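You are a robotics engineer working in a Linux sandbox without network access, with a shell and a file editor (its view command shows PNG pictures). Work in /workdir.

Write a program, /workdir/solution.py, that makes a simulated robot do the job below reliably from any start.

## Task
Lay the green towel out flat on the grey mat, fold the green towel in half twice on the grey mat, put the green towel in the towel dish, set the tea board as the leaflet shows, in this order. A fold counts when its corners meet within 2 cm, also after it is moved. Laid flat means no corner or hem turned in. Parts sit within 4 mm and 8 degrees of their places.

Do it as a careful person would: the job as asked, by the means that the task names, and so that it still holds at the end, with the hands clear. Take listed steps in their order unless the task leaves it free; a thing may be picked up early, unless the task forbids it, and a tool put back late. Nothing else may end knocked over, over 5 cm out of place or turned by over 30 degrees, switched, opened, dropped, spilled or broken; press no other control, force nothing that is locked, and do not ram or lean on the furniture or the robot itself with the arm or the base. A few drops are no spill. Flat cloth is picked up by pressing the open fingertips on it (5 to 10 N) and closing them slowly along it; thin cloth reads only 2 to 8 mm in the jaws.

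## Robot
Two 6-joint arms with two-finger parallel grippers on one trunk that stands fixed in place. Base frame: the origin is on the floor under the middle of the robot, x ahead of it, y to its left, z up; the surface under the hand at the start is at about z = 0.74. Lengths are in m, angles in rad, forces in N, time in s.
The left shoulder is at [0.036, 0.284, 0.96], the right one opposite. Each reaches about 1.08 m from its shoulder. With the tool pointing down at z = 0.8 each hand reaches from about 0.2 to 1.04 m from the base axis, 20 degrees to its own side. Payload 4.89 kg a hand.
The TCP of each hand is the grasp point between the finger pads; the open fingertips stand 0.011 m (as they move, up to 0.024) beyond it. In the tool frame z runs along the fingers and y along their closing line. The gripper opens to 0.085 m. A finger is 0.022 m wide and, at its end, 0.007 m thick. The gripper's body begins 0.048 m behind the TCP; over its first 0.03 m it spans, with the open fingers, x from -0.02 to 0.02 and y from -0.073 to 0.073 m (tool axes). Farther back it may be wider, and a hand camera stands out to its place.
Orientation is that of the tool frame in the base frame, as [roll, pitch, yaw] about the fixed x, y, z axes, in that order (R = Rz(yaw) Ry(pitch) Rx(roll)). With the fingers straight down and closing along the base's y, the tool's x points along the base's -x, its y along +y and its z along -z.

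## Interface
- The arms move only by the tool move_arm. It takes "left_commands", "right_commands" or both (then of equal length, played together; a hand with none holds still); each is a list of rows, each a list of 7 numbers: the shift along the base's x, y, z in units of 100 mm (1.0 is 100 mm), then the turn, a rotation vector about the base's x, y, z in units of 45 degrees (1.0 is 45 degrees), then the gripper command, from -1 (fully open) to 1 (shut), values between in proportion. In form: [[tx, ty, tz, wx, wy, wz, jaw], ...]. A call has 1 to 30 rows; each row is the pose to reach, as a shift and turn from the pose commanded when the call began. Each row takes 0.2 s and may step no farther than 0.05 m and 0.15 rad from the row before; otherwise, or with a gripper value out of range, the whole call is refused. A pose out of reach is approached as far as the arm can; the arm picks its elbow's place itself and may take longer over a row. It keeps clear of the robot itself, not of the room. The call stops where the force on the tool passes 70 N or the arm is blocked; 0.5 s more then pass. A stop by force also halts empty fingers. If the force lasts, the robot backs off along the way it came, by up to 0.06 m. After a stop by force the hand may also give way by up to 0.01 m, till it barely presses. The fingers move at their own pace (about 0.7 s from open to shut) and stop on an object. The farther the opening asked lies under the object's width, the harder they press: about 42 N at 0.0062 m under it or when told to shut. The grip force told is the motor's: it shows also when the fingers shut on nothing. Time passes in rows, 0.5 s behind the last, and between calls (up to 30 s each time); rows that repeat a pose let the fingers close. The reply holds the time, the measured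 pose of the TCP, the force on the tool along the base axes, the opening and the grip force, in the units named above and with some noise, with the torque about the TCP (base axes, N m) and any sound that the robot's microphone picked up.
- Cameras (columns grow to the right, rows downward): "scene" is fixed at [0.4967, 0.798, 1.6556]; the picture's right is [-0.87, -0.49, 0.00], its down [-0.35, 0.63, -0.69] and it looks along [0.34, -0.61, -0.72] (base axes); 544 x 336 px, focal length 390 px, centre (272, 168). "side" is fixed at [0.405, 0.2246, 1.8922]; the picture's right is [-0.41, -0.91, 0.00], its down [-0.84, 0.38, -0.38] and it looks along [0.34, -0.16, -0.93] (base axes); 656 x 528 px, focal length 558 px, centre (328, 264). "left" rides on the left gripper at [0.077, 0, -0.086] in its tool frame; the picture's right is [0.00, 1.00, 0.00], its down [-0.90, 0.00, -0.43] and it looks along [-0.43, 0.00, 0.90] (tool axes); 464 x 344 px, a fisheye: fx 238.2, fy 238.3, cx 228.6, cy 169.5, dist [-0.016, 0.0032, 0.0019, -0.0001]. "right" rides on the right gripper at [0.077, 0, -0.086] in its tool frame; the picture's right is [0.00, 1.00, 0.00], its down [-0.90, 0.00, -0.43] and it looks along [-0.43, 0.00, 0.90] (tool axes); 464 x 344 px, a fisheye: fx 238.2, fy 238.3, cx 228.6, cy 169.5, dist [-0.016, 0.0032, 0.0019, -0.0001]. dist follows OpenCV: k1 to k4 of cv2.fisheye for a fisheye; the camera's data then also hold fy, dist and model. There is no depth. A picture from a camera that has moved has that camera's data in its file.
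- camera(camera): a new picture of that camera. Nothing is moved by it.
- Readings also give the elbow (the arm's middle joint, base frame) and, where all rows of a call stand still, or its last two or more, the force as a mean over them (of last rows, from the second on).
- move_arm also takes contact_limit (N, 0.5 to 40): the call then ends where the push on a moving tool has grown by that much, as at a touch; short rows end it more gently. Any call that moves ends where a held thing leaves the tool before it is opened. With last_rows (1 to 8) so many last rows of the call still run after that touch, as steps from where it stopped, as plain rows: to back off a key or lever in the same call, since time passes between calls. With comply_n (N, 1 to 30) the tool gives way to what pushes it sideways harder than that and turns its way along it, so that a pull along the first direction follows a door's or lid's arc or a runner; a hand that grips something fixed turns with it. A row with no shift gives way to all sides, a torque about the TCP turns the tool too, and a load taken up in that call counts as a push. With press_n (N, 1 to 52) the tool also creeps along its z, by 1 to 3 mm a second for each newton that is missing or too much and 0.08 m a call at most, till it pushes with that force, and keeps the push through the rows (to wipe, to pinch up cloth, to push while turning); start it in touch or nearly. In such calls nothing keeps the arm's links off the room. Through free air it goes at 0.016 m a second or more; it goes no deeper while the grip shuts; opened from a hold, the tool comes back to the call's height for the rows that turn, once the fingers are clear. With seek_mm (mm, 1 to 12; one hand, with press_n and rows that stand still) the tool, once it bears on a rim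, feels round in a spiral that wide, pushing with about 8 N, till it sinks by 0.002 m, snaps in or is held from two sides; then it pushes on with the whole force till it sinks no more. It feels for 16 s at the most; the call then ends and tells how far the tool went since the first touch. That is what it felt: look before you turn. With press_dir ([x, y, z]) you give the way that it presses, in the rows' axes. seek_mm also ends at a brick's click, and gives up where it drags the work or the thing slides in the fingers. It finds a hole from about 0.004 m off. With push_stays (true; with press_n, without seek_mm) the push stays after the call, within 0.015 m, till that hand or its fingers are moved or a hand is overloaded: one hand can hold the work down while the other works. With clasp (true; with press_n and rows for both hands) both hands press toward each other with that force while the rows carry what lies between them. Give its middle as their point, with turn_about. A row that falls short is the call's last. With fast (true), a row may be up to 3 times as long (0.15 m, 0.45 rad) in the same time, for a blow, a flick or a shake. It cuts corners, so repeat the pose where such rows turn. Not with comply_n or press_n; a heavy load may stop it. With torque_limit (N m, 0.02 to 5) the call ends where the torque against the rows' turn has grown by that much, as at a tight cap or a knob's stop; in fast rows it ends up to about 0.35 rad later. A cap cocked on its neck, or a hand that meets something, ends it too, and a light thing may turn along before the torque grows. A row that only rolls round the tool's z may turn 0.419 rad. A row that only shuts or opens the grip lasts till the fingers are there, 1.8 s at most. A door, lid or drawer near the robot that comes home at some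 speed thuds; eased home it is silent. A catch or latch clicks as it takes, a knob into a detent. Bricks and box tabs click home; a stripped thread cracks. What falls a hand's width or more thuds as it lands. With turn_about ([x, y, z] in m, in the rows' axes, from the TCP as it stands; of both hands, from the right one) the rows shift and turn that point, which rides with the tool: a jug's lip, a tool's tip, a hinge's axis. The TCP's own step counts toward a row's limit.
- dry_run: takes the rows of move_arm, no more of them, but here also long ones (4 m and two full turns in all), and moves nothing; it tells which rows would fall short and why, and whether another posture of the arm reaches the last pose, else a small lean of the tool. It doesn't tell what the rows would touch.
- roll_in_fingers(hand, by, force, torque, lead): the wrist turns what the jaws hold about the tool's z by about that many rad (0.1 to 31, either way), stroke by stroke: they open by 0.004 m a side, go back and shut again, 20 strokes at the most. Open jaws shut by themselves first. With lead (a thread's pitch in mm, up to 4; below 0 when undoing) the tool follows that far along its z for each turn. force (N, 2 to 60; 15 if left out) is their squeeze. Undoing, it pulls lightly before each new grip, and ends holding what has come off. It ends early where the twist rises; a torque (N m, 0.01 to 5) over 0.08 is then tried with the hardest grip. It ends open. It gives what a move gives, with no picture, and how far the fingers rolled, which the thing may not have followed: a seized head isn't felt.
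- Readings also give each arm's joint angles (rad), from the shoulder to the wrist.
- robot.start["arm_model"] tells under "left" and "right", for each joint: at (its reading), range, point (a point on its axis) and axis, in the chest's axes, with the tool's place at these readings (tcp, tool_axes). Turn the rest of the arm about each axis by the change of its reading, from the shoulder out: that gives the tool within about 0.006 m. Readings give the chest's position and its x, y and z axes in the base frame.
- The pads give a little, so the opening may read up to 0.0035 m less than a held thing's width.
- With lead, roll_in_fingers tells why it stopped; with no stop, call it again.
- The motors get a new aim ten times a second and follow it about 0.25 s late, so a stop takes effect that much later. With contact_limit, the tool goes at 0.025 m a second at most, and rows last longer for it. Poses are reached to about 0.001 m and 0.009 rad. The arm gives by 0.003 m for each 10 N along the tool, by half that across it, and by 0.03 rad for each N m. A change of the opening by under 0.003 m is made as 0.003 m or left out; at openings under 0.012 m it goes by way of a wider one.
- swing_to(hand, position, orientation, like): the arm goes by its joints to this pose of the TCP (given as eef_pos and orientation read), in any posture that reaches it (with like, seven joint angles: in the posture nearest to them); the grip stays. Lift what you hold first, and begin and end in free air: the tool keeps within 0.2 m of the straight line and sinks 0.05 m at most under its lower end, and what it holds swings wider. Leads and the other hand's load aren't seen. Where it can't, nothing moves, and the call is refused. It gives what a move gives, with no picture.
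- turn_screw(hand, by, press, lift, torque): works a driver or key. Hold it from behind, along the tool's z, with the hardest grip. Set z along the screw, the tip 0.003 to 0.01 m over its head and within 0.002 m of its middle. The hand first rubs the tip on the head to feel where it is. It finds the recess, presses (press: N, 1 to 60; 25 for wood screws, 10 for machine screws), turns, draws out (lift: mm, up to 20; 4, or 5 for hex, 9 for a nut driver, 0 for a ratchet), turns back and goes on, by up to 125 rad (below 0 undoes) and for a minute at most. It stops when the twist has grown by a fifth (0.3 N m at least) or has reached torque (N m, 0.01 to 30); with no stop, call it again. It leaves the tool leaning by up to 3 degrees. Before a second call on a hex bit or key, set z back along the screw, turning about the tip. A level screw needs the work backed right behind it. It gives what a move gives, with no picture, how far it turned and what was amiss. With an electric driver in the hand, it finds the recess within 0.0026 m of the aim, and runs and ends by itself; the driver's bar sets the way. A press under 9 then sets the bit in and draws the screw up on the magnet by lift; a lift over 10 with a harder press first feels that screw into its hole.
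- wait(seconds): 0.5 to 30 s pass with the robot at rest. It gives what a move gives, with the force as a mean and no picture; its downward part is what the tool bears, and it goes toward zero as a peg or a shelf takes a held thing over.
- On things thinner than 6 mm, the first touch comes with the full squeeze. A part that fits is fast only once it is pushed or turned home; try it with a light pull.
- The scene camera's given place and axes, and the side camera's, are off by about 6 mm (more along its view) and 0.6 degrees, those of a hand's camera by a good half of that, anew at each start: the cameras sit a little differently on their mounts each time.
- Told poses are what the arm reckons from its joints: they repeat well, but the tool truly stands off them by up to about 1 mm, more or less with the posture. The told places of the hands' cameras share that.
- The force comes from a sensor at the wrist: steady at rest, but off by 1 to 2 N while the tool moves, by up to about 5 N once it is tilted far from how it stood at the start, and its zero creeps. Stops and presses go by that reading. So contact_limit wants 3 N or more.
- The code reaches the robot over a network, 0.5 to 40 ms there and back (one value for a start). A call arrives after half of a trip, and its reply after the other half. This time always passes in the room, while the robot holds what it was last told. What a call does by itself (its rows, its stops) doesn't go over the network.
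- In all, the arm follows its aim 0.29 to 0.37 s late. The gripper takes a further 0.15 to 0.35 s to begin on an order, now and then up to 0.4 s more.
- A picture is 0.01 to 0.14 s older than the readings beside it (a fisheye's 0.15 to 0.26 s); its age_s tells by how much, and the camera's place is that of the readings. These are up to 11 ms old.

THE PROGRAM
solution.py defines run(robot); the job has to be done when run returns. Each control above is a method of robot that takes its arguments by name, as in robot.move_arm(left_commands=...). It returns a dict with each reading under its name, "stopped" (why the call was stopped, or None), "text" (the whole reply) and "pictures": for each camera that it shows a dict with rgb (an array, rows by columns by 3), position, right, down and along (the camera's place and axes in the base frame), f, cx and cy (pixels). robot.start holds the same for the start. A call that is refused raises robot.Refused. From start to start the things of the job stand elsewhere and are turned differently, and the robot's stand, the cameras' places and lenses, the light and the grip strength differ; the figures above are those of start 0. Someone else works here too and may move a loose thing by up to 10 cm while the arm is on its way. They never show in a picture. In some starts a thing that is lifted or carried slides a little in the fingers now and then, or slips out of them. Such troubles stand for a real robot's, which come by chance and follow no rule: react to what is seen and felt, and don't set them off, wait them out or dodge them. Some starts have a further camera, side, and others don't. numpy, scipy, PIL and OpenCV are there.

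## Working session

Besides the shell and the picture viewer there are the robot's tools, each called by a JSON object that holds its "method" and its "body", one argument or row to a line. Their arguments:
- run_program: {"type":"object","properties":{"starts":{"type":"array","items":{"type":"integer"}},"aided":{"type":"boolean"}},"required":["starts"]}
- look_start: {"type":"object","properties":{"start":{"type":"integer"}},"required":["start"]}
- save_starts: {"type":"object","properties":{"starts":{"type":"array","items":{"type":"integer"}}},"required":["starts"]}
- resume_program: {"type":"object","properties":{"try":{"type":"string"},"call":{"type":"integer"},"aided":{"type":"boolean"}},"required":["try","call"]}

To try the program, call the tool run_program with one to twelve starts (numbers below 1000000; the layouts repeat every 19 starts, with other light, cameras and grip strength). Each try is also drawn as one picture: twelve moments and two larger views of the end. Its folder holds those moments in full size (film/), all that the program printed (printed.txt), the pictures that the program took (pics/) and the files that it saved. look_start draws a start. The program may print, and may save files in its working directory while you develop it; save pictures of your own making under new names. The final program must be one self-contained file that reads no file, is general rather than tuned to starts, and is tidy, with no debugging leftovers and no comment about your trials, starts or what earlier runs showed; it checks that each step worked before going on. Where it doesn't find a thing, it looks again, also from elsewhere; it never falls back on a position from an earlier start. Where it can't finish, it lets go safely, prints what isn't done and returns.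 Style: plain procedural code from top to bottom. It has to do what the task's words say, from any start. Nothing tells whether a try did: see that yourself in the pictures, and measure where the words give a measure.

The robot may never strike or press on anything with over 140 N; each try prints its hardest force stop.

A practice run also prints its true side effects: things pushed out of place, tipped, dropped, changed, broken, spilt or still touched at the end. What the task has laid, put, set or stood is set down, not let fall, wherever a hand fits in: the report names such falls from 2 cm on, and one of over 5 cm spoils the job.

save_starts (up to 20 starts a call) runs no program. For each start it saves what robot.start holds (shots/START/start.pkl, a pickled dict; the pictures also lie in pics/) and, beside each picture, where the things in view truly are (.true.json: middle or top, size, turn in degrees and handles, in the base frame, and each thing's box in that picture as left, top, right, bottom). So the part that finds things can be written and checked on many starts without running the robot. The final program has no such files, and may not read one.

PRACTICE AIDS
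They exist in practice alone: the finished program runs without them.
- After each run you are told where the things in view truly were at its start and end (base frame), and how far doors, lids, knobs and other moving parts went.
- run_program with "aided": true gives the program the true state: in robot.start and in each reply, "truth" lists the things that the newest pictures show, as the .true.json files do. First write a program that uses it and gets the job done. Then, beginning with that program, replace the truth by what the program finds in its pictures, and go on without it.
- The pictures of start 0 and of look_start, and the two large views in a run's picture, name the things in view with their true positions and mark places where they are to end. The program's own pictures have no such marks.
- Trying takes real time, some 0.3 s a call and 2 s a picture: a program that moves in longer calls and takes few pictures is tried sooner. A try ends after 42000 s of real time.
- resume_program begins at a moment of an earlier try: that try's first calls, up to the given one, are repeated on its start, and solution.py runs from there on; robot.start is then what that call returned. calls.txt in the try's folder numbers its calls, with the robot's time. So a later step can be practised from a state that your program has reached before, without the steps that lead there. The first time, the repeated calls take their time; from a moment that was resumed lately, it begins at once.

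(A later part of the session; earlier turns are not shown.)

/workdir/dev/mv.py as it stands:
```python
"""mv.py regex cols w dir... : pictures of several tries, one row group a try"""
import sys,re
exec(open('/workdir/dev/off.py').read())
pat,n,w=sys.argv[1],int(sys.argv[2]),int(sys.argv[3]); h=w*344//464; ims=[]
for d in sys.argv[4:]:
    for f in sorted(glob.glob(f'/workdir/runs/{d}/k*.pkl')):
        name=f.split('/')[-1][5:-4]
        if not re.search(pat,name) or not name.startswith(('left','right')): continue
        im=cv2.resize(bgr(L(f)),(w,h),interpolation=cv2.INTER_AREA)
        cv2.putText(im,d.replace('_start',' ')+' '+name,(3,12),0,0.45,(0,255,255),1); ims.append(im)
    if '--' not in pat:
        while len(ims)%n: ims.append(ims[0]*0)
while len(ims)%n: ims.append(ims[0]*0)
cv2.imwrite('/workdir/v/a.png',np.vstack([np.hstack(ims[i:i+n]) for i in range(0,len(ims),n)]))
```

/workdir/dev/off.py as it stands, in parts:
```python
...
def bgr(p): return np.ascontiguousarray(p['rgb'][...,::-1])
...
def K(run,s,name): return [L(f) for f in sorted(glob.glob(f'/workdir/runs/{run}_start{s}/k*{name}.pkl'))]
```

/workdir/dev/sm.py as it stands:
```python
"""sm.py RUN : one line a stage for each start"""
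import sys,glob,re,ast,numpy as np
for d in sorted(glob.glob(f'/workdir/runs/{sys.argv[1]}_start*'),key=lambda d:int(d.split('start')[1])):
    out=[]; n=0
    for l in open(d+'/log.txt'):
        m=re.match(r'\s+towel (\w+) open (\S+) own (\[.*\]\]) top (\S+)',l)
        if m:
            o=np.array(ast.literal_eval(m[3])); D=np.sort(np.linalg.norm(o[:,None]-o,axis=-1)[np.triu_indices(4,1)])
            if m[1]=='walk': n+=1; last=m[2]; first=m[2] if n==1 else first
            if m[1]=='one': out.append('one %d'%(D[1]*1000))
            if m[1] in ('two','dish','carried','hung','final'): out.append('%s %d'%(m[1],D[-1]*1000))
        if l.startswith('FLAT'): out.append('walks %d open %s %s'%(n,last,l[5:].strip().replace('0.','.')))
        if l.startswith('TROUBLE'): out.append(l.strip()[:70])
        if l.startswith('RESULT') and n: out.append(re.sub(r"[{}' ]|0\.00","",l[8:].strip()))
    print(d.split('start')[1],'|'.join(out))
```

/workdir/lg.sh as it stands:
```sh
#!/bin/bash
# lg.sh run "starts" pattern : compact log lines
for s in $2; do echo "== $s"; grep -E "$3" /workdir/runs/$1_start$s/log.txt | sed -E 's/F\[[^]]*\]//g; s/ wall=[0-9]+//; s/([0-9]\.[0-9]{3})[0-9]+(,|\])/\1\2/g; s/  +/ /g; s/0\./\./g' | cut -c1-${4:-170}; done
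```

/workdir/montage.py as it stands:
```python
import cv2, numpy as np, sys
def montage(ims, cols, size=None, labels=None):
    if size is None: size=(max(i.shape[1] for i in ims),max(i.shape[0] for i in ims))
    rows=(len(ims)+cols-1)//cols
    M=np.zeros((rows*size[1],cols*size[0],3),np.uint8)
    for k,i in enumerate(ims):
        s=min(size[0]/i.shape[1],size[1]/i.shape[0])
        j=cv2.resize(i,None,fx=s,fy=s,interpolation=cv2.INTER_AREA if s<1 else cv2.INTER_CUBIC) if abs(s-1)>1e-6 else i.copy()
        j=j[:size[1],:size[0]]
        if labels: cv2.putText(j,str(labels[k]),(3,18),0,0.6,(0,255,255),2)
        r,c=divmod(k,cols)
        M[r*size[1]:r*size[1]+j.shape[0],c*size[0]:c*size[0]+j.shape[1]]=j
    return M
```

{"method": "run_program", "body": {
  "starts": [0,1,2,3,4,6,7,9,12,13,16],
  "aided": true
}}

```text
start 0: the program ran to its end; ended at 371 s after 177 calls; force stops 0; side effects: tea cloth is still touched; picture: runs/062_start0/film.png
truly, at the start (base frame, m): green towel middle [0.973, -0.197, 0.758], its own corners [[0.983, -0.15, 0.741], [1.053, -0.249, 0.766], [0.984, -0.303, 0.741], [0.864, -0.089, 0.741]], 32% lying open; grey mat top [0.81, 0.37, 0.741], turned -90.0 degrees; towel dish top [0.885, 0.027, 0.744], turned -90.0 degrees; tea board middle [0.643, 0.024, 0.75], turned 92.0 degrees; clay teapot middle [0.761, -0.162, 0.766], turned -94.0 degrees; tea strainer middle [0.716, -0.289, 0.759], turned -172.0 degrees; teapot lid middle [0.779, -0.257, 0.756], turned -94.0 degrees; tasting cup middle [0.653, -0.111, 0.757], turned 87.0 degrees; tasting cup middle [0.642, -0.185, 0.757], turned -84.0 degrees; tasting cup middle [0.64, -0.26, 0.757], turned -64.0 degrees; leaflet middle [0.57, -0.447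, 0.873], turned 0.0 degrees; brown sugar jar middle [0.605, -0.605, 0.807], turned 0.0 degrees; syrup stand middle [0.77, -0.65, 0.764], turned 0.0 degrees; pump collar middle [0.495, -0.63, 0.755], turned 0.0 degrees; honey jar middle [0.935, -0.605, 0.807], turned 0.0 degrees
truly, at the end (base frame, m): green towel middle [0.684, 0.335, 0.751], its own corners [[0.748, 0.192, 0.757], [0.754, 0.472, 0.749], [0.761, 0.484, 0.742], [0.749, 0.188, 0.753]], 46% lying open; grey mat top [0.81, 0.37, 0.741], turned -90.0 degrees; towel dish top [0.885, 0.027, 0.744], turned -90.0 degrees; tea board middle [0.643, 0.024, 0.75], turned 92.0 degrees; clay teapot middle [0.761, -0.162, 0.766], turned -94.0 degrees; tea strainer middle [0.716, -0.289, 0.759], turned -172.0 degrees; teapot lid middle [0.779, -0.257, 0.756], turned -94.0 degrees; tasting cup middle [0.653, -0.111, 0.757], turned 87.0 degrees; tasting cup middle [0.642, -0.185, 0.757], turned -84.0 degrees; tasting cup middle [0.64, -0.26, 0.757], turned -64.0 degrees; towel dish middle [0.885, 0.027, 0.75], turned -90.0 degrees; red staff t-shirt middle [0.787, 0.693, 0.786], its own corners (two of the hem, then the upper outer ends) [[0.829, 0.792, 0.742], [0.811, 0.76, 0.741], [0.747, 0.79, 0.77], [0.761, 0.79, 0.744]], the middle of its top edge [0.765, 0.635, 0.818], 12% lying open
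trouble the folded towel's middle line could not be pinched

start 1: the program ran to its end; ended at 307 s after 144 calls; force stops 0; side effects: tea cloth is still touched; picture: runs/062_start1/film.png
truly, at the start (base frame, m): green towel middle [0.935, -0.209, 0.76], its own corners [[0.973, -0.142, 0.741], [1.008, -0.274, 0.741], [0.902, -0.201, 0.791], [0.902, -0.085, 0.741]], 28% lying open; grey mat top [0.81, 0.37, 0.741], turned -90.0 degrees; towel dish top [0.885, 0.027, 0.744], turned -90.0 degrees; tea board middle [0.672, 0.113, 0.751], turned 94.0 degrees; clay teapot middle [0.734, -0.101, 0.766], turned -88.0 degrees; tea strainer middle [0.711, -0.262, 0.759], turned -79.0 degrees; teapot lid middle [0.781, -0.259, 0.756], turned -95.0 degrees; tasting cup middle [0.64, -0.066, 0.757], turned 58.0 degrees; tasting cup middle [0.653, -0.192, 0.757], turned -93.0 degrees; tasting cup middle [0.624, -0.267, 0.757], turned 140.0 degrees; leaflet middle [0.57, -0.447, 0.873], turned 0.0 degrees; brown sugar jar middle [0.605, -0.605, 0.807], turned 0.0 degrees; syrup stand middle [0.77, -0.65, 0.764], turned 0.0 degrees; honey jar middle [0.935, -0.605, 0.807], turned 0.0 degrees; pump collar middle [0.495, -0.63, 0.755], turned 0.0 degrees
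truly, at the end (base frame, m): green towel middle [0.685, 0.378, 0.749], its own corners [[0.759, 0.527, 0.742], [0.76, 0.516, 0.744], [0.74, 0.23, 0.743], [0.762, 0.231, 0.742]], 44% lying open; grey mat top [0.81, 0.37, 0.741], turned -90.0 degrees; towel dish top [0.885, 0.027, 0.744], turned -90.0 degrees; tea board middle [0.672, 0.113, 0.751], turned 94.0 degrees; clay teapot middle [0.734, -0.101, 0.766], turned -88.0 degrees; tea strainer middle [0.711, -0.262, 0.759], turned -79.0 degrees; teapot lid middle [0.781, -0.259, 0.756], turned -95.0 degrees; tasting cup middle [0.64, -0.066, 0.757], turned 58.0 degrees; tasting cup middle [0.653, -0.192, 0.757], turned -93.0 degrees; tasting cup middle [0.624, -0.267, 0.757], turned 140.0 degrees; red staff t-shirt middle [0.787, 0.693, 0.786], its own corners (two of the hem, then the upper outer ends) [[0.829, 0.792, 0.742], [0.811, 0.76, 0.741], [0.747, 0.79, 0.77], [0.761, 0.79, 0.744]], the middle of its top edge [0.765, 0.635, 0.818], 12% lying open; towel dish middle [0.885, 0.027, 0.75], turned -90.0 degrees
trouble the folded towel's middle line could not be pinched

start 2: the program ran to its end; ended at 345 s after 164 calls; force stops 0; side effects: tea cloth is still touched; picture: runs/062_start2/film.png
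truly, at the start (base frame, m): green towel middle [0.919, -0.218, 0.76], its own corners [[0.963, -0.148, 0.741], [0.989, -0.276, 0.741], [0.889, -0.207, 0.781], [0.885, -0.114, 0.741]], 26% lying open; grey mat top [0.81, 0.37, 0.741], turned -90.0 degrees; towel dish top [0.885, 0.027, 0.744], turned -90.0 degrees; tea board middle [0.671, 0.03, 0.75], turned -100.0 degrees; clay teapot middle [0.712, -0.158, 0.766], turned -95.0 degrees; tea strainer middle [0.71, -0.261, 0.759], turned -91.0 degrees; teapot lid middle [0.784, -0.267, 0.756], turned -69.0 degrees; tasting cup middle [0.636, -0.12, 0.757], turned -82.0 degrees; tasting cup middle [0.63, -0.193, 0.757], turned 175.0 degrees; tasting cup middle [0.616, -0.28, 0.757], turned -101.0 degrees; leaflet middle [0.57, -0.447, 0.873], turned 0.0 degrees; brown sugar jar middle [0.605, -0.605, 0.807], turned 0.0 degrees
truly, at the end (base frame, m): green towel middle [0.694, 0.341, 0.749], its own corners [[0.755, 0.484, 0.744], [0.768, 0.203, 0.746], [0.774, 0.196, 0.745], [0.765, 0.488, 0.742]], 46% lying open; grey mat top [0.81, 0.37, 0.741], turned -90.0 degrees; towel dish top [0.885, 0.027, 0.744], turned -90.0 degrees; tea board middle [0.671, 0.03, 0.75], turned -100.0 degrees; clay teapot middle [0.712, -0.158, 0.766], turned -95.0 degrees; tea strainer middle [0.71, -0.261, 0.759], turned -91.0 degrees; teapot lid middle [0.784, -0.267, 0.756], turned -69.0 degrees; tasting cup middle [0.636, -0.12, 0.757], turned -82.0 degrees; tasting cup middle [0.63, -0.193, 0.757], turned 175.0 degrees; tasting cup middle [0.616, -0.28, 0.757], turned -101.0 degrees; towel dish middle [0.885, 0.027, 0.75], turned -90.0 degrees; red staff t-shirt middle [0.787, 0.693, 0.786], its own corners (two of the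 hem, then the upper outer ends) [[0.829, 0.792, 0.742], [0.811, 0.76, 0.741], [0.747, 0.79, 0.77], [0.761, 0.79, 0.744]], the middle of its top edge [0.765, 0.635, 0.818], 12% lying open
trouble the folded towel's middle line could not be pinched

start 3: the program ran to its end; ended at 491 s after 239 calls; force stops 0; side effects: none; picture: runs/062_start3/film.png
truly, at the start (base frame, m): green towel middle [0.945, -0.203, 0.764], its own corners [[0.981, -0.145, 0.762], [1.006, -0.266, 0.741], [0.917, -0.206, 0.796], [0.934, -0.113, 0.741]], 25% lying open; grey mat top [0.81, 0.37, 0.741], turned -90.0 degrees; towel dish top [0.885, 0.027, 0.744], turned -90.0 degrees; tea board middle [0.668, 0.039, 0.75], turned -86.0 degrees; clay teapot middle [0.71, -0.15, 0.766], turned -102.0 degrees; tea strainer middle [0.72, -0.275, 0.759], turned 125.0 degrees; teapot lid middle [0.804, -0.28, 0.756], turned -96.0 degrees; tasting cup middle [0.625, -0.101, 0.757], turned -92.0 degrees; tasting cup middle [0.619, -0.171, 0.757], turned -87.0 degrees; tasting cup middle [0.635, -0.269, 0.757], turned -79.0 degrees; leaflet middle [0.57, -0.447, 0.873], turned 0.0 degrees; brown sugar jar middle [0.605, -0.605, 0.807], turned 0.0 degrees; towel dish middle [0.885, 0.027, 0.75], turned -90.0 degrees; syrup stand middle [0.77, -0.65, 0.764], turned 0.0 degrees; honey jar middle [0.935, -0.605, 0.807], turned 0.0 degrees; pump collar middle [0.495, -0.63, 0.755], turned 0.0 degrees
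truly, at the end (base frame, m): green towel middle [0.867, 0.02, 0.753], its own corners [[0.794, 0.082, 0.751], [0.811, 0.073, 0.745], [0.792, 0.094, 0.745], [0.791, 0.093, 0.746]], 24% lying open; grey mat top [0.81, 0.37, 0.741], turned -90.0 degrees; towel dish top [0.885, 0.027, 0.744], turned -90.0 degrees; tea board middle [0.668, 0.039, 0.75], turned -86.0 degrees; clay teapot middle [0.71, -0.15, 0.766], turned -102.0 degrees; tea strainer middle [0.72, -0.275, 0.759], turned 125.0 degrees; teapot lid middle [0.804, -0.28, 0.756], turned -96.0 degrees; tasting cup middle [0.625, -0.101, 0.757], turned -92.0 degrees; tasting cup middle [0.619, -0.171, 0.757], turned -87.0 degrees; tasting cup middle [0.635, -0.269, 0.757], turned -79.0 degrees; towel dish middle [0.885, 0.027, 0.75], turned -90.0 degrees; leaflet middle [1.149, -0.102, 0.873], turned -88.0 degrees

start 4: the program ran to its end; ended at 369 s after 176 calls; force stops 0; side effects: none; picture: runs/062_start4/film.png
truly, at the start (base frame, m): green towel middle [0.939, -0.207, 0.761], its own corners [[0.978, -0.145, 0.741], [1.016, -0.274, 0.741], [0.872, -0.194, 0.767], [0.874, -0.116, 0.741]], 26% lying open; grey mat top [0.81, 0.37, 0.741], turned -90.0 degrees; towel dish top [0.885, 0.027, 0.744], turned -90.0 degrees; tea board middle [0.676, 0.118, 0.751], turned -179.0 degrees; clay teapot middle [0.705, -0.164, 0.766], turned -89.0 degrees; tea strainer middle [0.696, -0.266, 0.759], turned -53.0 degrees; teapot lid middle [0.778, -0.276, 0.756], turned -174.0 degrees; tasting cup middle [0.666, -0.065, 0.757], turned -114.0 degrees; tasting cup middle [0.618, -0.191, 0.757], turned -73.0 degrees; tasting cup middle [0.618, -0.295, 0.757], turned -125.0 degrees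; pump barrel middle [0.436, -0.755, 0.814], turned 0.0 degrees; pump collar middle [0.495, -0.63, 0.755], turned 0.0 degrees; brown sugar jar middle [0.605, -0.605, 0.807], turned 0.0 degrees; pump plunger middle [0.548, -0.755, 0.785], turned 0.0 degrees; leaflet middle [0.57, -0.446, 0.873], turned 0.0 degrees; parts drainer middle [0.52, -0.755, 0.764], turned 0.0 degrees
truly, at the end (base frame, m): green towel middle [0.887, 0.019, 0.754], its own corners [[0.829, 0.072, 0.755], [0.836, 0.096, 0.773], [0.821, 0.085, 0.745], [0.831, 0.092, 0.758]], 24% lying open; grey mat top [0.81, 0.37, 0.741], turned -90.0 degrees; towel dish top [0.885, 0.027, 0.744], turned -90.0 degrees; tea board middle [0.676, 0.118, 0.751], turned -179.0 degrees; clay teapot middle [0.705, -0.164, 0.766], turned -89.0 degrees; tea strainer middle [0.696, -0.266, 0.759], turned -53.0 degrees; teapot lid middle [0.778, -0.276, 0.756], turned -174.0 degrees; tasting cup middle [0.666, -0.065, 0.757], turned -114.0 degrees; tasting cup middle [0.618, -0.191, 0.757], turned -73.0 degrees; tasting cup middle [0.618, -0.295, 0.757], turned -125.0 degrees; towel dish middle [0.885, 0.027, 0.75], turned -90.0 degrees; leaflet middle [1.196, -0.021, 0.873], turned -92.0 degrees

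start 6: the program ran to its end; ended at 382 s after 182 calls; force stops 0; side effects: none; picture: runs/062_start6/film.png
truly, at the start (base frame, m): green towel middle [0.919, -0.318, 0.76], its own corners [[0.963, -0.247, 0.741], [0.989, -0.376, 0.741], [0.889, -0.307, 0.781], [0.885, -0.214, 0.741]], 26% lying open; grey mat top [0.81, 0.27, 0.741], turned -90.0 degrees; towel dish top [0.885, -0.073, 0.744], turned -90.0 degrees; tea board middle [0.666, -0.048, 0.75], turned -106.0 degrees; clay teapot middle [0.742, -0.265, 0.766], turned -26.0 degrees; tea strainer middle [0.716, -0.382, 0.759], turned -162.0 degrees; teapot lid middle [0.785, -0.356, 0.756], turned -94.0 degrees; tasting cup middle [0.634, -0.205, 0.757], turned -9.0 degrees; tasting cup middle [0.625, -0.331, 0.757], turned -89.0 degrees; tasting cup middle [0.627, -0.394, 0.757], turned -4.0 degrees; leaflet middle [0.57, -0.546, 0.873], turned 0.0 degrees; brown sugar jar middle [0.605, -0.705, 0.807], turned 0.0 degrees; towel dish middle [0.885, -0.073, 0.75], turned -90.0 degrees
truly, at the end (base frame, m): green towel middle [0.886, -0.08, 0.752], its own corners [[0.827, -0.007, 0.745], [0.82, -0.004, 0.757], [0.818, -0.007, 0.75], [0.818, -0.008, 0.745]], 24% lying open; grey mat top [0.81, 0.27, 0.741], turned -90.0 degrees; towel dish top [0.885, -0.073, 0.744], turned -90.0 degrees; tea board middle [0.666, -0.048, 0.75], turned -106.0 degrees; clay teapot middle [0.742, -0.265, 0.766], turned -26.0 degrees; tea strainer middle [0.716, -0.382, 0.759], turned -162.0 degrees; teapot lid middle [0.785, -0.356, 0.756], turned -94.0 degrees; tasting cup middle [0.634, -0.205, 0.757], turned -9.0 degrees; tasting cup middle [0.625, -0.331, 0.757], turned -89.0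 degrees; tasting cup middle [0.627, -0.394, 0.757], turned -4.0 degrees; towel dish middle [0.885, -0.073, 0.75], turned -90.0 degrees; leaflet middle [1.158, -0.094, 0.873], turned -103.0 degrees

start 7: the program ran to its end; ended at 384 s after 179 calls; force stops 0; side effects: none; picture: runs/062_start7/film.png
truly, at the start (base frame, m): green towel middle [0.939, -0.115, 0.761], its own corners [[0.97, -0.043, 0.741], [1.022, -0.169, 0.741], [0.902, -0.136, 0.789], [0.889, -0.007, 0.741]], 31% lying open; grey mat top [0.81, 0.47, 0.741], turned -90.0 degrees; towel dish top [0.885, 0.127, 0.744], turned -90.0 degrees; tea board middle [0.656, 0.155, 0.75], turned -98.0 degrees; clay teapot middle [0.738, -0.051, 0.766], turned -70.0 degrees; tea strainer middle [0.709, -0.165, 0.759], turned -95.0 degrees; teapot lid middle [0.771, -0.174, 0.756], turned -93.0 degrees; tasting cup middle [0.645, 0.01, 0.757], turned -102.0 degrees; tasting cup middle [0.617, -0.105, 0.757], turned 25.0 degrees; tasting cup middle [0.64, -0.188, 0.757], turned 108.0 degrees; leaflet middle [0.57, -0.347, 0.873], turned 0.0 degrees; brown sugar jar middle [0.605, -0.505, 0.807], turned 0.0 degrees; towel dish middle [0.885, 0.127, 0.75], turned -90.0 degrees; syrup stand middle [0.77, -0.55, 0.764], turned 0.0 degrees
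truly, at the end (base frame, m): green towel middle [0.88, 0.118, 0.751], its own corners [[0.806, 0.191, 0.745], [0.815, 0.192, 0.754], [0.822, 0.195, 0.747], [0.809, 0.19, 0.745]], 25% lying open; grey mat top [0.81, 0.47, 0.741], turned -90.0 degrees; towel dish top [0.885, 0.127, 0.744], turned -90.0 degrees; tea board middle [0.656, 0.155, 0.75], turned -98.0 degrees; clay teapot middle [0.738, -0.051, 0.766], turned -70.0 degrees; tea strainer middle [0.709, -0.165, 0.759], turned -95.0 degrees; teapot lid middle [0.771, -0.174, 0.756], turned -93.0 degrees; tasting cup middle [0.645, 0.01, 0.757], turned -102.0 degrees; tasting cup middle [0.617, -0.105, 0.757], turned 25.0 degrees; tasting cup middle [0.64, -0.188, 0.757], turned 108.0 degrees; towel dish middle [0.885, 0.127, 0.75], turned -90.0 degrees; leaflet middle [1.192, 0.06, 0.873], turned -88.0 degrees

start 9: the program ran to its end; ended at 467 s after 234 calls; force stops 0; side effects: tea cloth is still touched; picture: runs/062_start9/film.png
truly, at the start (base frame, m): green towel middle [0.942, -0.167, 0.76], its own corners [[0.982, -0.095, 0.741], [1.015, -0.229, 0.741], [0.896, -0.156, 0.774], [0.918, -0.053, 0.741]], 31% lying open; grey mat top [0.81, 0.42, 0.741], turned -90.0 degrees; towel dish top [0.885, 0.077, 0.744], turned -90.0 degrees; tea board middle [0.673, 0.078, 0.75], turned -86.0 degrees; clay teapot middle [0.71, -0.089, 0.766], turned -94.0 degrees; tea strainer middle [0.78, -0.117, 0.759], turned -93.0 degrees; teapot lid middle [0.772, -0.206, 0.756], turned -91.0 degrees; tasting cup middle [0.613, -0.057, 0.757], turned -89.0 degrees; tasting cup middle [0.621, -0.156, 0.757], turned -79.0 degrees; tasting cup middle [0.632, -0.249, 0.757], turned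 -26.0 degrees; leaflet middle [0.57, -0.397, 0.873], turned 0.0 degrees; towel dish middle [0.885, 0.077, 0.75], turned -90.0 degrees; brown sugar jar middle [0.605, -0.555, 0.807], turned 0.0 degrees
truly, at the end (base frame, m): green towel middle [0.689, 0.386, 0.749], its own corners [[0.758, 0.535, 0.744], [0.746, 0.239, 0.744], [0.753, 0.23, 0.742], [0.764, 0.538, 0.742]], 47% lying open; grey mat top [0.81, 0.42, 0.741], turned -90.0 degrees; towel dish top [0.885, 0.077, 0.744], turned -90.0 degrees; tea board middle [0.673, 0.078, 0.75], turned -86.0 degrees; clay teapot middle [0.71, -0.089, 0.766], turned -94.0 degrees; tea strainer middle [0.78, -0.117, 0.759], turned -93.0 degrees; teapot lid middle [0.772, -0.206, 0.756], turned -91.0 degrees; tasting cup middle [0.613, -0.057, 0.757], turned -89.0 degrees; tasting cup middle [0.621, -0.156, 0.757], turned -79.0 degrees; tasting cup middle [0.632, -0.249, 0.757], turned -26.0 degrees; towel dish middle [0.885, 0.077, 0.75], turned -90.0 degrees; red staff t-shirt middle [0.787, 0.743, 0.786], its own corners (two of the hem, then the upper outer ends) [[0.829, 0.842, 0.742], [0.811, 0.81, 0.741], [0.747, 0.84, 0.77], [0.761, 0.84, 0.744]], the middle of its top edge [0.765, 0.685, 0.818], 12% lying open
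trouble the folded towel's middle line could not be pinched

start 12: the program ran to its end; ended at 426 s after 196 calls; force stops 0; side effects: none; picture: runs/062_start12/film.png
truly, at the start (base frame, m): green towel middle [0.932, -0.106, 0.761], its own corners [[0.981, -0.043, 0.741], [1.011, -0.173, 0.743], [0.91, -0.126, 0.792], [0.903, 0.003, 0.742]], 30% lying open; grey mat top [0.81, 0.47, 0.741], turned -90.0 degrees; towel dish top [0.885, 0.127, 0.744], turned -90.0 degrees; tea board middle [0.666, 0.113, 0.75], turned -93.0 degrees; clay teapot middle [0.733, -0.051, 0.766], turned -96.0 degrees; tea strainer middle [0.716, -0.174, 0.759], turned 15.0 degrees; teapot lid middle [0.794, -0.188, 0.756], turned -88.0 degrees; tasting cup middle [0.625, -0.02, 0.757], turned 85.0 degrees; tasting cup middle [0.649, -0.096, 0.757], turned -89.0 degrees; tasting cup middle [0.629, -0.174, 0.757], turned -87.0 degrees; leaflet middle [0.57, -0.347, 0.873], turned 0.0 degrees; brown sugar jar middle [0.605, -0.505, 0.807], turned 0.0 degrees; towel dish middle [0.885, 0.127, 0.75], turned -90.0 degrees; syrup stand middle [0.77, -0.55, 0.764], turned 0.0 degrees; honey jar middle [0.935, -0.505, 0.807], turned 0.0 degrees
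truly, at the end (base frame, m): green towel middle [0.888, 0.116, 0.75], its own corners [[0.822, 0.19, 0.745], [0.821, 0.192, 0.755], [0.82, 0.194, 0.749], [0.821, 0.187, 0.746]], 25% lying open; grey mat top [0.81, 0.47, 0.741], turned -90.0 degrees; towel dish top [0.885, 0.127, 0.744], turned -90.0 degrees; tea board middle [0.666, 0.113, 0.75], turned -93.0 degrees; clay teapot middle [0.733, -0.051, 0.766], turned -96.0 degrees; tea strainer middle [0.716, -0.174, 0.759], turned 15.0 degrees; teapot lid middle [0.794, -0.188, 0.756], turned -88.0 degrees; tasting cup middle [0.625, -0.02, 0.757], turned 85.0 degrees; tasting cup middle [0.649, -0.096, 0.757], turned -89.0 degrees; tasting cup middle [0.629, -0.174, 0.757], turned -87.0 degrees; towel dish middle [0.885, 0.127, 0.75], turned -90.0 degrees; leaflet middle [1.202, 0.004, 0.873], turned -92.0 degrees

start 13: the program ran to its end; ended at 196 s after 91 calls; force stops 1, the hardest at 95 N; side effects: tea cloth is still touched; picture: runs/062_start13/film.png
truly, at the start (base frame, m): green towel middle [0.919, -0.218, 0.76], its own corners [[0.963, -0.148, 0.741], [0.989, -0.276, 0.741], [0.889, -0.207, 0.781], [0.885, -0.114, 0.741]], 26% lying open; grey mat top [0.81, 0.37, 0.741], turned -90.0 degrees; towel dish top [0.885, 0.027, 0.744], turned -90.0 degrees; tea board middle [0.661, 0.048, 0.75], turned -90.0 degrees; clay teapot middle [0.718, -0.145, 0.766], turned -89.0 degrees; tea strainer middle [0.703, -0.285, 0.759], turned 113.0 degrees; teapot lid middle [0.796, -0.277, 0.756], turned -92.0 degrees; tasting cup middle [0.638, -0.139, 0.757], turned -81.0 degrees; tasting cup middle [0.641, -0.209, 0.757], turned -88.0 degrees; tasting cup middle [0.635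, -0.282, 0.757], turned 4.0 degrees; leaflet middle [0.57, -0.447, 0.873], turned 0.0 degrees; towel dish middle [0.885, 0.027, 0.75], turned -90.0 degrees; brown sugar jar middle [0.605, -0.605, 0.807], turned 0.0 degrees
truly, at the end (base frame, m): green towel middle [0.605, 0.4, 0.722], its own corners [[0.556, 0.5, 0.634], [0.775, 0.51, 0.742], [0.559, 0.491, 0.678], [0.559, 0.231, 0.644]], 32% lying open; grey mat top [0.81, 0.37, 0.741], turned -90.0 degrees; towel dish top [0.885, 0.027, 0.744], turned -90.0 degrees; tea board middle [0.661, 0.048, 0.75], turned -90.0 degrees; clay teapot middle [0.718, -0.145, 0.766], turned -89.0 degrees; tea strainer middle [0.703, -0.285, 0.759], turned 113.0 degrees; teapot lid middle [0.796, -0.277, 0.756], turned -92.0 degrees; tasting cup middle [0.638, -0.139, 0.757], turned -81.0 degrees; tasting cup middle [0.641, -0.209, 0.757], turned -88.0 degrees; tasting cup middle [0.635, -0.282, 0.757], turned 4.0 degrees; towel dish middle [0.885, 0.027, 0.75], turned -90.0 degrees
trouble stopped in row 8 (left hand): the force on the tool passed its limit at 95 N (the readings are from after the stop); the commanded pose is now the measured one

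start 16: the program ran to its end; ended at 493 s after 234 calls; force stops 0; side effects: none; picture: runs/062_start16/film.png
truly, at the start (base frame, m): green towel middle [0.944, -0.288, 0.76], its own corners [[0.99, -0.205, 0.741], [1.004, -0.342, 0.744], [0.908, -0.29, 0.789], [0.9, -0.186, 0.741]], 29% lying open; grey mat top [0.81, 0.32, 0.741], turned -90.0 degrees; towel dish top [0.885, -0.023, 0.744], turned -90.0 degrees; tea board middle [0.688, 0.002, 0.75], turned -93.0 degrees; clay teapot middle [0.716, -0.183, 0.766], turned -94.0 degrees; tea strainer middle [0.699, -0.319, 0.759], turned -74.0 degrees; teapot lid middle [0.81, -0.329, 0.756], turned -80.0 degrees; tasting cup middle [0.637, -0.153, 0.757], turned -106.0 degrees; tasting cup middle [0.618, -0.231, 0.757], turned 135.0 degrees; tasting cup middle [0.626, -0.334, 0.757], turned -95.0 degrees; leaflet middle [0.57, -0.496, 0.873], turned 0.0 degrees; brown sugar jar middle [0.605, -0.655, 0.807], turned 0.0 degrees; pump collar middle [0.495, -0.68, 0.755], turned 0.0 degrees; syrup stand middle [0.77, -0.7, 0.764], turned 0.0 degrees; towel dish middle [0.885, -0.023, 0.75], turned -90.0 degrees
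truly, at the end (base frame, m): green towel middle [0.883, -0.03, 0.752], its own corners [[0.809, 0.031, 0.754], [0.813, 0.028, 0.745], [0.812, 0.042, 0.745], [0.806, 0.036, 0.747]], 24% lying open; grey mat top [0.81, 0.32, 0.741], turned -90.0 degrees; towel dish top [0.885, -0.023, 0.744], turned -90.0 degrees; tea board middle [0.688, 0.002, 0.75], turned -93.0 degrees; clay teapot middle [0.716, -0.183, 0.766], turned -94.0 degrees; tea strainer middle [0.699, -0.319, 0.759], turned -74.0 degrees; teapot lid middle [0.81, -0.329, 0.756], turned -80.0 degrees; tasting cup middle [0.637, -0.153, 0.757], turned -106.0 degrees; tasting cup middle [0.618, -0.231, 0.757], turned 135.0 degrees; tasting cup middle [0.626, -0.334, 0.757], turned -95.0 degrees; towel dish middle [0.885, -0.023, 0.75], turned -90.0 degrees; leaflet middle [1.162, -0.102, 0.873], turned -80.0 degrees
```

```bash
cd /workdir; python3 dev/sm.py 062; ./lg.sh 062 "0 1 2 3 4 6 7 9 12 16" "hem end|towel (one|staggered|stood|lifted|placed|two|dish)" 150 | sed -E 's/towel //; s/open [^ ]+ own//; s/top [^ ]+//' | grep -vE "^ (placed).*spread \.3|dishlook"
```

```text
0 walks 6 open 0.99 .312 .315 blunt .007 [-.032 -.033  .   ] .02|l:26,r:19|hung 315|one 13|l:0.0,r:19|TROUBLE the folded towel's middle line could not be pinched
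1 walks 6 open 0.99 .312 .309 blunt .006 [-.028  .019  .   ] .02|l:26,r:29|hung 314|one 21|l:0.0,r:19|TROUBLE the folded towel's middle line could not be pinched
2 walks 7 open 0.9 .305 .298 blunt .024 [-.032 -.034  .   ] .04|l:28,r:24|hung 289|one 6|l:0.0,r:2|TROUBLE the folded towel's middle line could not be pinched
3 walks 6 open 0.99 .312 .310 blunt .008 [-.023 -.031  .   ] .01|l:28,r:28|hung 303|one 6|l:32,r:23|hung 23|two 18|r:48|l:53|carried 18|dish 28
4 walks 7 open 0.99 .316 .312 blunt .006 [-.025  .001  .   ] .0|l:29,r:24|hung 301|one 27|l:19,r:24|hung 36|two 43|r:48|l:24|carried 121|dish 33
6 walks 7 open 1.0 .311 .310 blunt .005 [-.028 -.029  .   ] -.01|l:28,r:28|hung 312|one 3|l:28,r:24|hung 34|two 14|r:52|l:32|carried 33|dish 14
7 walks 5 open 0.97 .314 .311 blunt .007 [-.028 -.009  .   ] -.06|l:24,r:2|hung 314|one 6|l:32,r:24|hung 20|two 12|r:64|l:64|carried 8|dish 16
9 walks 6 open 1.0 .318 .315 blunt .010 [-.026 -.037  .   ] .05|l:29,r:23|hung 315|one 5|l:0.0,r:2|TROUBLE the folded towel's middle line could not be pinched
12 walks 7 open 1.0 .315 .313 blunt .007 [-.026 -.039  .   ] -.0|l:27,r:24|hung 315|one 5|l:36,r:27|hung 39|two 13|r:44|l:44|carried 21|dish 10
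13 TROUBLE stopped in row 8 (left hand): the force on the tool passed its
16 walks 6 open 1.0 .318 .315 blunt .005 [-.026 -.035  .   ] .02|l:23,r:26|hung 316|one 6|l:23,r:23|hung 46|two 12|r:99|l:83|carried 13|dish 14
== 0
 one  [[.762, .176, .742], [.769, .492, .75], [.768, .492, .742], [.749, .181, .742]]  spread .316 k27
 hem end -.0006 slope -.00 bare .0030 slant .09 contrast 14.7
 hem end -.0052 slope .03 bare .0054 slant .00 contrast 38.0
 hem end -.0000 slope .02 bare .0074 slant .01 contrast 43.4
 hem end .0002 slope .02 bare .0080 slant .02 contrast 35.5
 hem end -.0002 slope .03 bare .0074 slant .01 contrast 48.2
 hem end .0002 slope .03 bare .0090 slant .04 contrast 5.0
 staggered  [[.753, .184, .749], [.762, .485, .749], [.766, .491, .742], [.749, .184, .742]]  spread .307 k34
 stood  [[.753, .183, .749], [.762, .485, .749], [.766, .491, .742], [.749, .184, .742]]  spread .308 k35
 lifted  [[.748, .192, .757], [.754, .472, .749], [.761, .484, .742], [.749, .188, .753]]  spread .296 k36
== 1
 one  [[.764, .537, .742], [.766, .527, .744], [.753, .211, .742], [.771, .223, .742]]  spread .326 k27
 hem end .0006 slope .02 bare .0088 slant .02 contrast 66.9
 staggered  [[.764, .537, .742], [.766, .527, .744], [.753, .211, .742], [.771, .223, .742]]  spread .326 k29
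 stood  [[.764, .537, .742], [.766, .527, .744], [.753, .211, .742], [.771, .223, .742]]  spread .326 k30
 lifted  [[.759, .527, .742], [.76, .516, .744], [.74, .23, .743], [.762, .231, .742]]  spread .298 k31
== 2
 one  [[.768, .497, .743], [.768, .181, .745], [.765, .178, .744], [.767, .491, .742]]  spread .319 k28
 hem end .0024 slope -.01 bare .0030 slant .09 contrast 27.6
 hem end .0002 slope -.01 bare .0042 slant -.01 contrast 75.0
 hem end -.0008 slope -.01 bare .0100 slant -.03 contrast 79.8
 staggered  [[.76, .493, .743], [.768, .185, .745], [.765, .178, .745], [.766, .491, .742]]  spread .315 k32
 stood  [[.759, .494, .743], [.768, .185, .745], [.765, .178, .745], [.766, .491, .742]]  spread .316 k33
 lifted  [[.755, .484, .744], [.768, .203, .746], [.774, .196, .745], [.765, .488, .742]]  spread .292 k34
== 3
 one  [[.772, .491, .747], [.77, .177, .742], [.768, .172, .742], [.77, .487, .742]]  spread .319 k44
 hem end -.0004 slope -.00 bare .0056 slant .12 contrast 3.1
 hem end -.0020 slope -.00 bare .0082 slant -.01 contrast 22.4
 staggered  [[.765, .486, .744], [.763, .18, .744], [.766, .173, .742], [.77, .486, .742]]  spread .313 k47
 stood  [[.765, .486, .744], [.763, .18, .744], [.766, .173, .742], [.77, .486, .742]]  spread .313 k48
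 lifted  [[.764, .469, .746], [.767, .197, .744], [.772, .192, .742], [.773, .469, .742]]  spread .277 k49
 placed  [[.62, .325, .748], [.628, .319, .742], [.619, .336, .743], [.618, .335, .744]]  spread .019 k51
 two  [[.627, .327, .748], [.634, .321, .742], [.626, .338, .743], [.625, .337, .744]]  spread .019 k53
 lifted  [[.648, .312, .746], [.653, .31, .742], [.642, .323, .742], [.643, .321, .744]]  spread .017 k54
 dish_placed  [[.818, .071, .755], [.824, .068, .753], [.812, .081, .75], [.812, .079, .752]]  spread .018 k56
 dish  [[.794, .082, .751], [.811, .073, .745], [.792, .094, .745], [.791, .093, .746]]  spread .028 k57
== 4
 one  [[.762, .518, .743], [.763, .507, .744], [.748, .193, .742], [.752, .22, .742]]  spread .325 k27
 hem end .0014 slope -.00 bare .0102 slant .04 contrast 106.3
 staggered  [[.762, .518, .743], [.763, .507, .744], [.748, .193, .742], [.752, .22, .742]]  spread .325 k29
 stood  [[.762, .518, .743], [.763, .507, .744], [.748, .193, .742], [.752, .22, .742]]  spread .325 k30
 lifted  [[.765, .498, .744], [.767, .485, .744], [.748, .214, .743], [.753, .234, .742]]  spread .285 k31
 placed  [[.61, .361, .761], [.624, .367, .754], [.596, .336, .743], [.618, .351, .752]]  spread .043 k33
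 two  [[.612, .359, .761], [.626, .365, .754], [.598, .334, .743], [.62, .349, .752]]  spread .043 k35
 lifted  [[.637, .326, .764], [.628, .334, .761], [.625, .336, .742], [.619, .34, .753]]  spread .027 k36
 dish_placed  [[.84, .065, .776], [.834, .073, .77], [.821, .076, .747], [.827, .08, .761]]  spread .036 k38
 dish  [[.829, .072, .755], [.836, .096, .773], [.821, .085, .745], [.831, .092, .758]]  spread .034 k39
== 6
 one  [[.772, .083, .744], [.775, .398, .744], [.772, .398, .742], [.77, .082, .742]]  spread .316 k27
 hem end .0008 slope -.00 bare .0030 slant .08 contrast 15.1
 hem end -.0040 slope -.02 bare .0092 slant .10 contrast 34.0
 staggered  [[.766, .088, .744], [.77, .393, .744], [.771, .396, .742], [.77, .083, .743]]  spread .313 k30
 stood  [[.767, .088, .744], [.77, .393, .744], [.771, .396, .742], [.77, .083, .743]]  spread .313 k31
 lifted  [[.767, .104, .744], [.773, .37, .744], [.774, .377, .743], [.771, .099, .743]]  spread .278 k32
 placed  [[.631, .248, .742], [.624, .247, .748], [.618, .251, .746], [.621, .249, .742]]  spread .014 k34
 two  [[.633, .248, .742], [.625, .248, .748], [.619, .251, .746], [.622, .25, .742]]  spread .015 k36
 lifted  [[.632, .234, .743], [.639, .225, .771], [.636, .229, .762], [.637, .23, .748]]  spread .030 k37
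 dish_placed  [[.826, -.025, .745], [.828, -.025, .78], [.826, -.023, .77], [.829, -.024, .756]]  spread .035 k39
 dish  [[.827, -.007, .745], [.82, -.004, .757], [.818, -.007, .75], [.818, -.008, .745]]  spread .014 k40
== 7
 one  [[.766, .589, .744], [.768, .594, .748], [.77, .278, .744], [.772, .274, .742]]  spread .320 k29
 hem end -.0022 slope .01 bare .0036 slant .09 contrast 6.2
 hem end -.0032 slope .01 bare .0082 slant -.02 contrast 62.6
 staggered  [[.766, .588, .744], [.757, .59, .748], [.768, .283, .744], [.772, .275, .742]]  spread .315 k32
 stood  [[.766, .588, .744], [.757, .59, .748], [.768, .283, .744], [.772, .275, .742]]  spread .315 k33
 lifted  [[.767, .57, .744], [.761, .571, .749], [.762, .301, .744], [.768, .293, .742]]  spread .278 k34
 placed  [[.62, .439, .747], [.623, .439, .751], [.624, .433, .742], [.615, .434, .744]]  spread .012 k36
 two  [[.621, .439, .746], [.624, .439, .751], [.626, .433, .742], [.616, .434, .743]]  spread .012 k38
 lifted  [[.631, .421, .746], [.63, .421, .754], [.633, .423, .75], [.633, .421, .746]]  spread .009 k39
 dish_placed  [[.824, .182, .754], [.823, .183, .761], [.826, .184, .757], [.827, .181, .753]]  spread .009 k41
 dish  [[.806, .191, .745], [.815, .192, .754], [.822, .195, .747], [.809, .19, .745]]  spread .017 k42
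== 9
 one  [[.773, .544, .744], [.768, .23, .744], [.768, .225, .742], [.771, .54, .742]]  spread .319 k48
 hem end -.0028 slope -.00 bare .0030 slant .09 contrast 23.0
 hem end -.0000 slope -.00 bare .0076 slant .02 contrast 66.3
 hem end -.0000 slope -.00 bare .0078 slant .01 contrast 58.8
 hem end -.0000 slope -.00 bare .0078 slant .01 contrast 68.1
 hem end .0002 slope -.00 bare .0082 slant .01 contrast 61.0
 staggered  [[.766, .541, .745], [.761, .234, .744], [.768, .225, .742], [.771, .54, .742]]  spread .316 k54
 stood  [[.766, .541, .745], [.761, .234, .744], [.768, .225, .742], [.771, .54, .742]]  spread .316 k55
 lifted  [[.758, .535, .744], [.746, .239, .744], [.753, .23, .742], [.764, .538, .742]]  spread .308 k56
== 12
 one  [[.773, .261, .745], [.771, .577, .745], [.768, .573, .742], [.773, .259, .743]]  spread .318 k28
 hem end -.0010 slope .02 bare .0132 slant -.05 contrast 3.0
 hem end -.0016 slope -.00 bare .0058 slant .01 contrast 39.3
 hem end -.0000 slope -.00 bare .0082 slant -.02 contrast 39.8
 staggered  [[.77, .265, .746], [.764, .573, .745], [.768, .573, .742], [.773, .259, .743]]  spread .314 k32
 stood  [[.77, .265, .746], [.764, .573, .745], [.768, .573, .742], [.773, .259, .743]]  spread .314 k33
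 lifted  [[.765, .287, .746], [.765, .558, .745], [.769, .558, .742], [.772, .28, .743]]  spread .278 k34
 placed  [[.627, .424, .742], [.62, .434, .747], [.618, .433, .742], [.618, .421, .742]]  spread .014 k36
 two  [[.629, .425, .742], [.622, .433, .747], [.621, .432, .743], [.62, .421, .742]]  spread .013 k38
 lifted  [[.633, .416, .743], [.638, .408, .762], [.635, .412, .751], [.639, .408, .744]]  spread .021 k39
 dish_placed  [[.827, .181, .751], [.828, .177, .771], [.826, .179, .76], [.831, .175, .754]]  spread .020 k41
 dish  [[.822, .19, .745], [.821, .192, .755], [.82, .194, .749], [.821, .187, .746]]  spread .010 k42
== 16
 one  [[.767, .448, .745], [.769, .132, .748], [.77, .13, .742], [.766, .445, .743]]  spread .318 k35
 hem end -.0016 slope -.01 bare .0030 slant .08 contrast 27.6
 hem end -.0002 slope -.00 bare .0062 slant -.01 contrast 5.5
 hem end -.0002 slope -.00 bare .0072 slant -.01 contrast 46.1
 hem end -.0000 slope -.00 bare .0078 slant -.01 contrast 47.4
 hem end .0002 slope -.00 bare .0076 slant -.01 contrast 41.5
 hem end -.0000 slope -.00 bare .0082 slant -.02 contrast 5.9
 staggered  [[.764, .445, .746], [.764, .136, .746], [.77, .13, .742], [.766, .445, .744]]  spread .315 k42
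 stood  [[.764, .445, .746], [.764, .136, .746], [.77, .13, .742], [.766, .445, .744]]  spread .315 k43
 lifted  [[.761, .427, .747], [.761, .16, .745], [.77, .151, .742], [.767, .427, .744]]  spread .276 k44
 placed  [[.616, .276, .752], [.623, .27, .742], [.622, .283, .744], [.618, .281, .75]]  spread .014 k46
 two  [[.618, .275, .752], [.624, .271, .742], [.622, .282, .744], [.618, .279, .749]]  spread .012 k48
 lifted  [[.633, .264, .754], [.642, .259, .742], [.63, .265, .742], [.633, .264, .751]]  spread .016 k49
 dish_placed  [[.821, .032, .761], [.831, .026, .752], [.821, .031, .748], [.822, .031, .758]]  spread .015 k51
 dish  [[.809, .031, .754], [.813, .028, .745], [.812, .042, .745], [.806, .036, .747]]  spread .015 k52
```

```bash
cd /workdir && for s in 0 1 2 9 3 6 7 12 16 4; do echo "== $s"; awk '/^STAG/{f=1} f&&/share l/{print} f&&/RESULT/{exit}' runs/062_start$s/log.txt | tr '\n' ';' | sed 's/  */ /g; s/share l//g'; echo; done; for s in 1 4 0; do awk '/^FLAT/{f=1} f{print} /^ONE/{exit}' runs/062_start$s/log.txt | cut -c1-190; done; tail -12 runs/062_start13/log.txt | cut -c1-200; rm -f v/a.png; python3 dev/mv.py 'stood|lifted--' 4 300 062_start{0,1,2,9,3,6,7,12} ; python3 - <<'E'
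exec(open('/workdir/dev/off.py').read())
ims=[]
for s in (0,1,2,9,3,6,7,12):
    for n in ('left_stood','left_lifted'):
        p=K('062',s,n)[0]; c=bgr(p)[130:330,110:350].astype(np.float32)
        c=cv2.resize(np.clip((c/255)**0.6*290,0,255).astype(np.uint8),None,fx=1.25,fy=1.25,interpolation=cv2.INTER_CUBIC)
        cv2.putText(c,'%d %s'%(s,n),(2,14),0,0.45,(0,255,255)); ims.append(c)
cv2.imwrite('/workdir/v/a.png',np.vstack([np.hstack(ims[i:i+4]) for i in range(0,16,4)]))
E
```

```text
== 0
  0.16 F6.9 rise0.0 z0.7475 lean0.51;
== 1
  0.10 F7.7 rise0.0 z0.7479 lean0.50;
== 2
  -0.69 F4.3 rise0.0 z0.7481 lean0.50;  0.16 F4.5 rise0.4 z0.7479 lean0.50;  0.04 F4.8 rise0.3 z0.7479 lean0.50;
== 9
  -0.60 F5.9 rise0.0 z0.7472 lean0.50;  -0.16 F5.4 rise0.4 z0.7472 lean0.50;
== 3
  0.06 F6.9 rise0.0 z0.7479 lean0.50;
== 6
  0.41 F9.5 rise0.0 z0.7469 lean0.50;
== 7
  -0.76 F3.6 rise0.0 z0.7478 lean0.50;  -0.51 F6.0 rise0.5 z0.7475 lean0.50;
== 12
  -0.27 F6.9 rise0.0 z0.7477 lean0.49;
== 16
  0.83 F6.8 rise0.0 z0.7478 lean0.51;  -0.66 F6.8 rise-0.5 z0.7475 lean0.50;  -0.83 F6.5 rise-0.1 z0.7475 lean0.50;  0.71 F6.2 rise0.4 z0.7471 lean0.50;  1.01 F6.6 rise-0.0 z0.7472 lean0.50;  -0.69 F6.3 rise-0.6 z0.7472 lean0.50;
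== 4
  0.09 F8.3 rise0.0 z0.7477 lean0.50;
FLAT 0.312 0.309 blunt 0.006 [-0.028  0.019  0.   ] 0.02
   share l 0.59 F8.5 rise0.0 z0.7427 lean0.01 r -0.93 F4.1 rise0.0 z0.7489 lean0.61
   share l -0.06 F8.1 rise-0.4 z0.7428 lean0.00 r -0.29 F5.2 rise0.6 z0.7484 lean0.60
RESULT {'l': 0.0026, 'r': 0.0029}
   towel hung open 0.09 own [[0.837, 0.54, 0.768], [0.847, 0.54, 0.767], [0.863, 0.227, 0.775], [0.843, 0.227, 0.774]] top 0.929 spread 0.314 k25
   towel placed open 0.48 own [[0.772, 0.536, 0.742], [0.774, 0.536, 0.743], [0.773, 0.221, 0.744], [0.773, 0.223, 0.742]] top 0.771 spread 0.315 k26
   towel one open 0.51 own [[0.764, 0.537, 0.742], [0.766, 0.527, 0.744], [0.753, 0.211, 0.742], [0.771, 0.223, 0.742]] top 0.757 spread 0.326 k27
ONE [0.156 0.321 0.009] [[0.615, 0.216], [0.771, 0.217], [0.769, 0.538], [0.613, 0.537]]
FLAT 0.316 0.312 blunt 0.006 [-0.025  0.001  0.   ] 0.0
   share l 0.39 F8.4 rise0.0 z0.7427 lean0.01 r -1.46 F4.9 rise0.0 z0.7479 lean0.48
   share l -0.44 F6.6 rise-0.2 z0.7428 lean0.01 r 0.57 F5.9 rise0.6 z0.7467 lean0.48
   share l -0.08 F8.2 rise0.0 z0.7427 lean0.01 r 0.34 F5.9 rise0.3 z0.7467 lean0.48
RESULT {'l': 0.0029, 'r': 0.0024}
   towel hung open 0.09 own [[0.839, 0.516, 0.77], [0.842, 0.518, 0.768], [0.84, 0.219, 0.777], [0.815, 0.218, 0.78]] top 0.934 spread 0.301 k25
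   towel placed open 0.48 own [[0.771, 0.516, 0.742], [0.773, 0.518, 0.744], [0.77, 0.204, 0.742], [0.753, 0.219, 0.742]] top 0.769 spread 0.314 k26
   towel one open 0.51 own [[0.762, 0.518, 0.743], [0.763, 0.507, 0.744], [0.748, 0.193, 0.742], [0.752, 0.22, 0.742]] top 0.757 spread 0.325 k27
ONE [0.157 0.323 0.019] [[0.611, 0.196], [0.768, 0.197], [0.766, 0.52], [0.609, 0.519]]
FLAT 0.312 0.315 blunt 0.007 [-0.032 -0.033  0.   ] 0.02
   share l -0.98 F7.4 rise0.0 z0.7423 lean0.00 r -0.19 F6.0 rise0.0 z0.7458 lean0.30
   share l 0.38 F7.3 rise0.6 z0.7424 lean0.01 r -0.16 F6.4 rise0.1 z0.7456 lean0.30
RESULT {'l': 0.0026, 'r': 0.0019}
   towel hung open 0.07 own [[0.837, 0.176, 0.777], [0.85, 0.491, 0.77], [0.833, 0.49, 0.769], [0.813, 0.183, 0.785]] top 0.932 spread 0.315 k25
   towel placed open 0.48 own [[0.766, 0.175, 0.742], [0.772, 0.49, 0.749], [0.77, 0.492, 0.742], [0.75, 0.182, 0.742]] top 0.762 spread 0.317 k26
   towel one open 0.49 own [[0.762, 0.176, 0.742], [0.769, 0.492, 0.75], [0.768, 0.492, 0.742], [0.749, 0.181, 0.742]] top 0.761 spread 0.316 k27
ONE [0.16  0.322 0.015] [[0.61, 0.173], [0.769, 0.172], [0.771, 0.494], [0.611, 0.495]]
   share l 0.56 F7.2 rise-0.4 z0.7437 lean0.01
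   share l 0.17 F8.4 rise-0.8 z0.7435 lean0.02
RESULT {'l': 0.0027}
stretched t=169.5 wall=801 stopped in row 3 (left hand): the force on the tool changed  | l [0.7933, 0.5112, 1.0913] F[-0.7, -0.9, -0.1] w=0.0027 | r [0.7936, 0.2148, 1.0914] F[1.8, 0.8, 4.2] w=0.0015
span 0.29040015182182344 [0.84365361 0.21225128 0.741     ]
   towel sheet open 0.14 own [[0.865, 0.52, 1.036], [0.849, 0.533, 0.777], [0.852, 0.51, 1.041], [0.848, 0.219, 1.063]] top 1.065 spread 0.425 k21
laid t=177.1 wall=837  | l [0.5258, 0.5032, 0.7502] F[-0.7, 2.1, 0.5] w=0.0027 | r [0.5364, 0.2121, 0.7467] F[2.0, 0.6, 1.6] w=0.0015
   towel laid open 0.42 own [[0.554, 0.52, 0.727], [0.779, 0.528, 0.742], [0.542, 0.51, 0.729], [0.538, 0.218, 0.74]] top 0.771 spread 0.393 k22
   towel walk open 0.35 own [[0.556, 0.51, 0.645], [0.779, 0.528, 0.742], [0.552, 0.502, 0.695], [0.539, 0.254, 0.655]] top 0.77 spread 0.374 k23
   walk 1 lag 0.375 0.158 hem 0.320 [ 0.065 -0.032  0.   ]
STOPPED t=195.5 wall=868 stopped in row 8 (left hand): the force on the tool passed i | l [0.5574, 0.2976, 0.7325] F[-6.2, 1.0, -0.8] w=0.0395 | r [0.5399, 0.0097, 0.9614] F[-0.1, -0.1, 2.0] w=0.0403 
TROUBLE stopped in row 8 (left hand): the force on the tool passed its limit at 95 N (the readings are from after the stop); the commanded pose is now the measured one
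```

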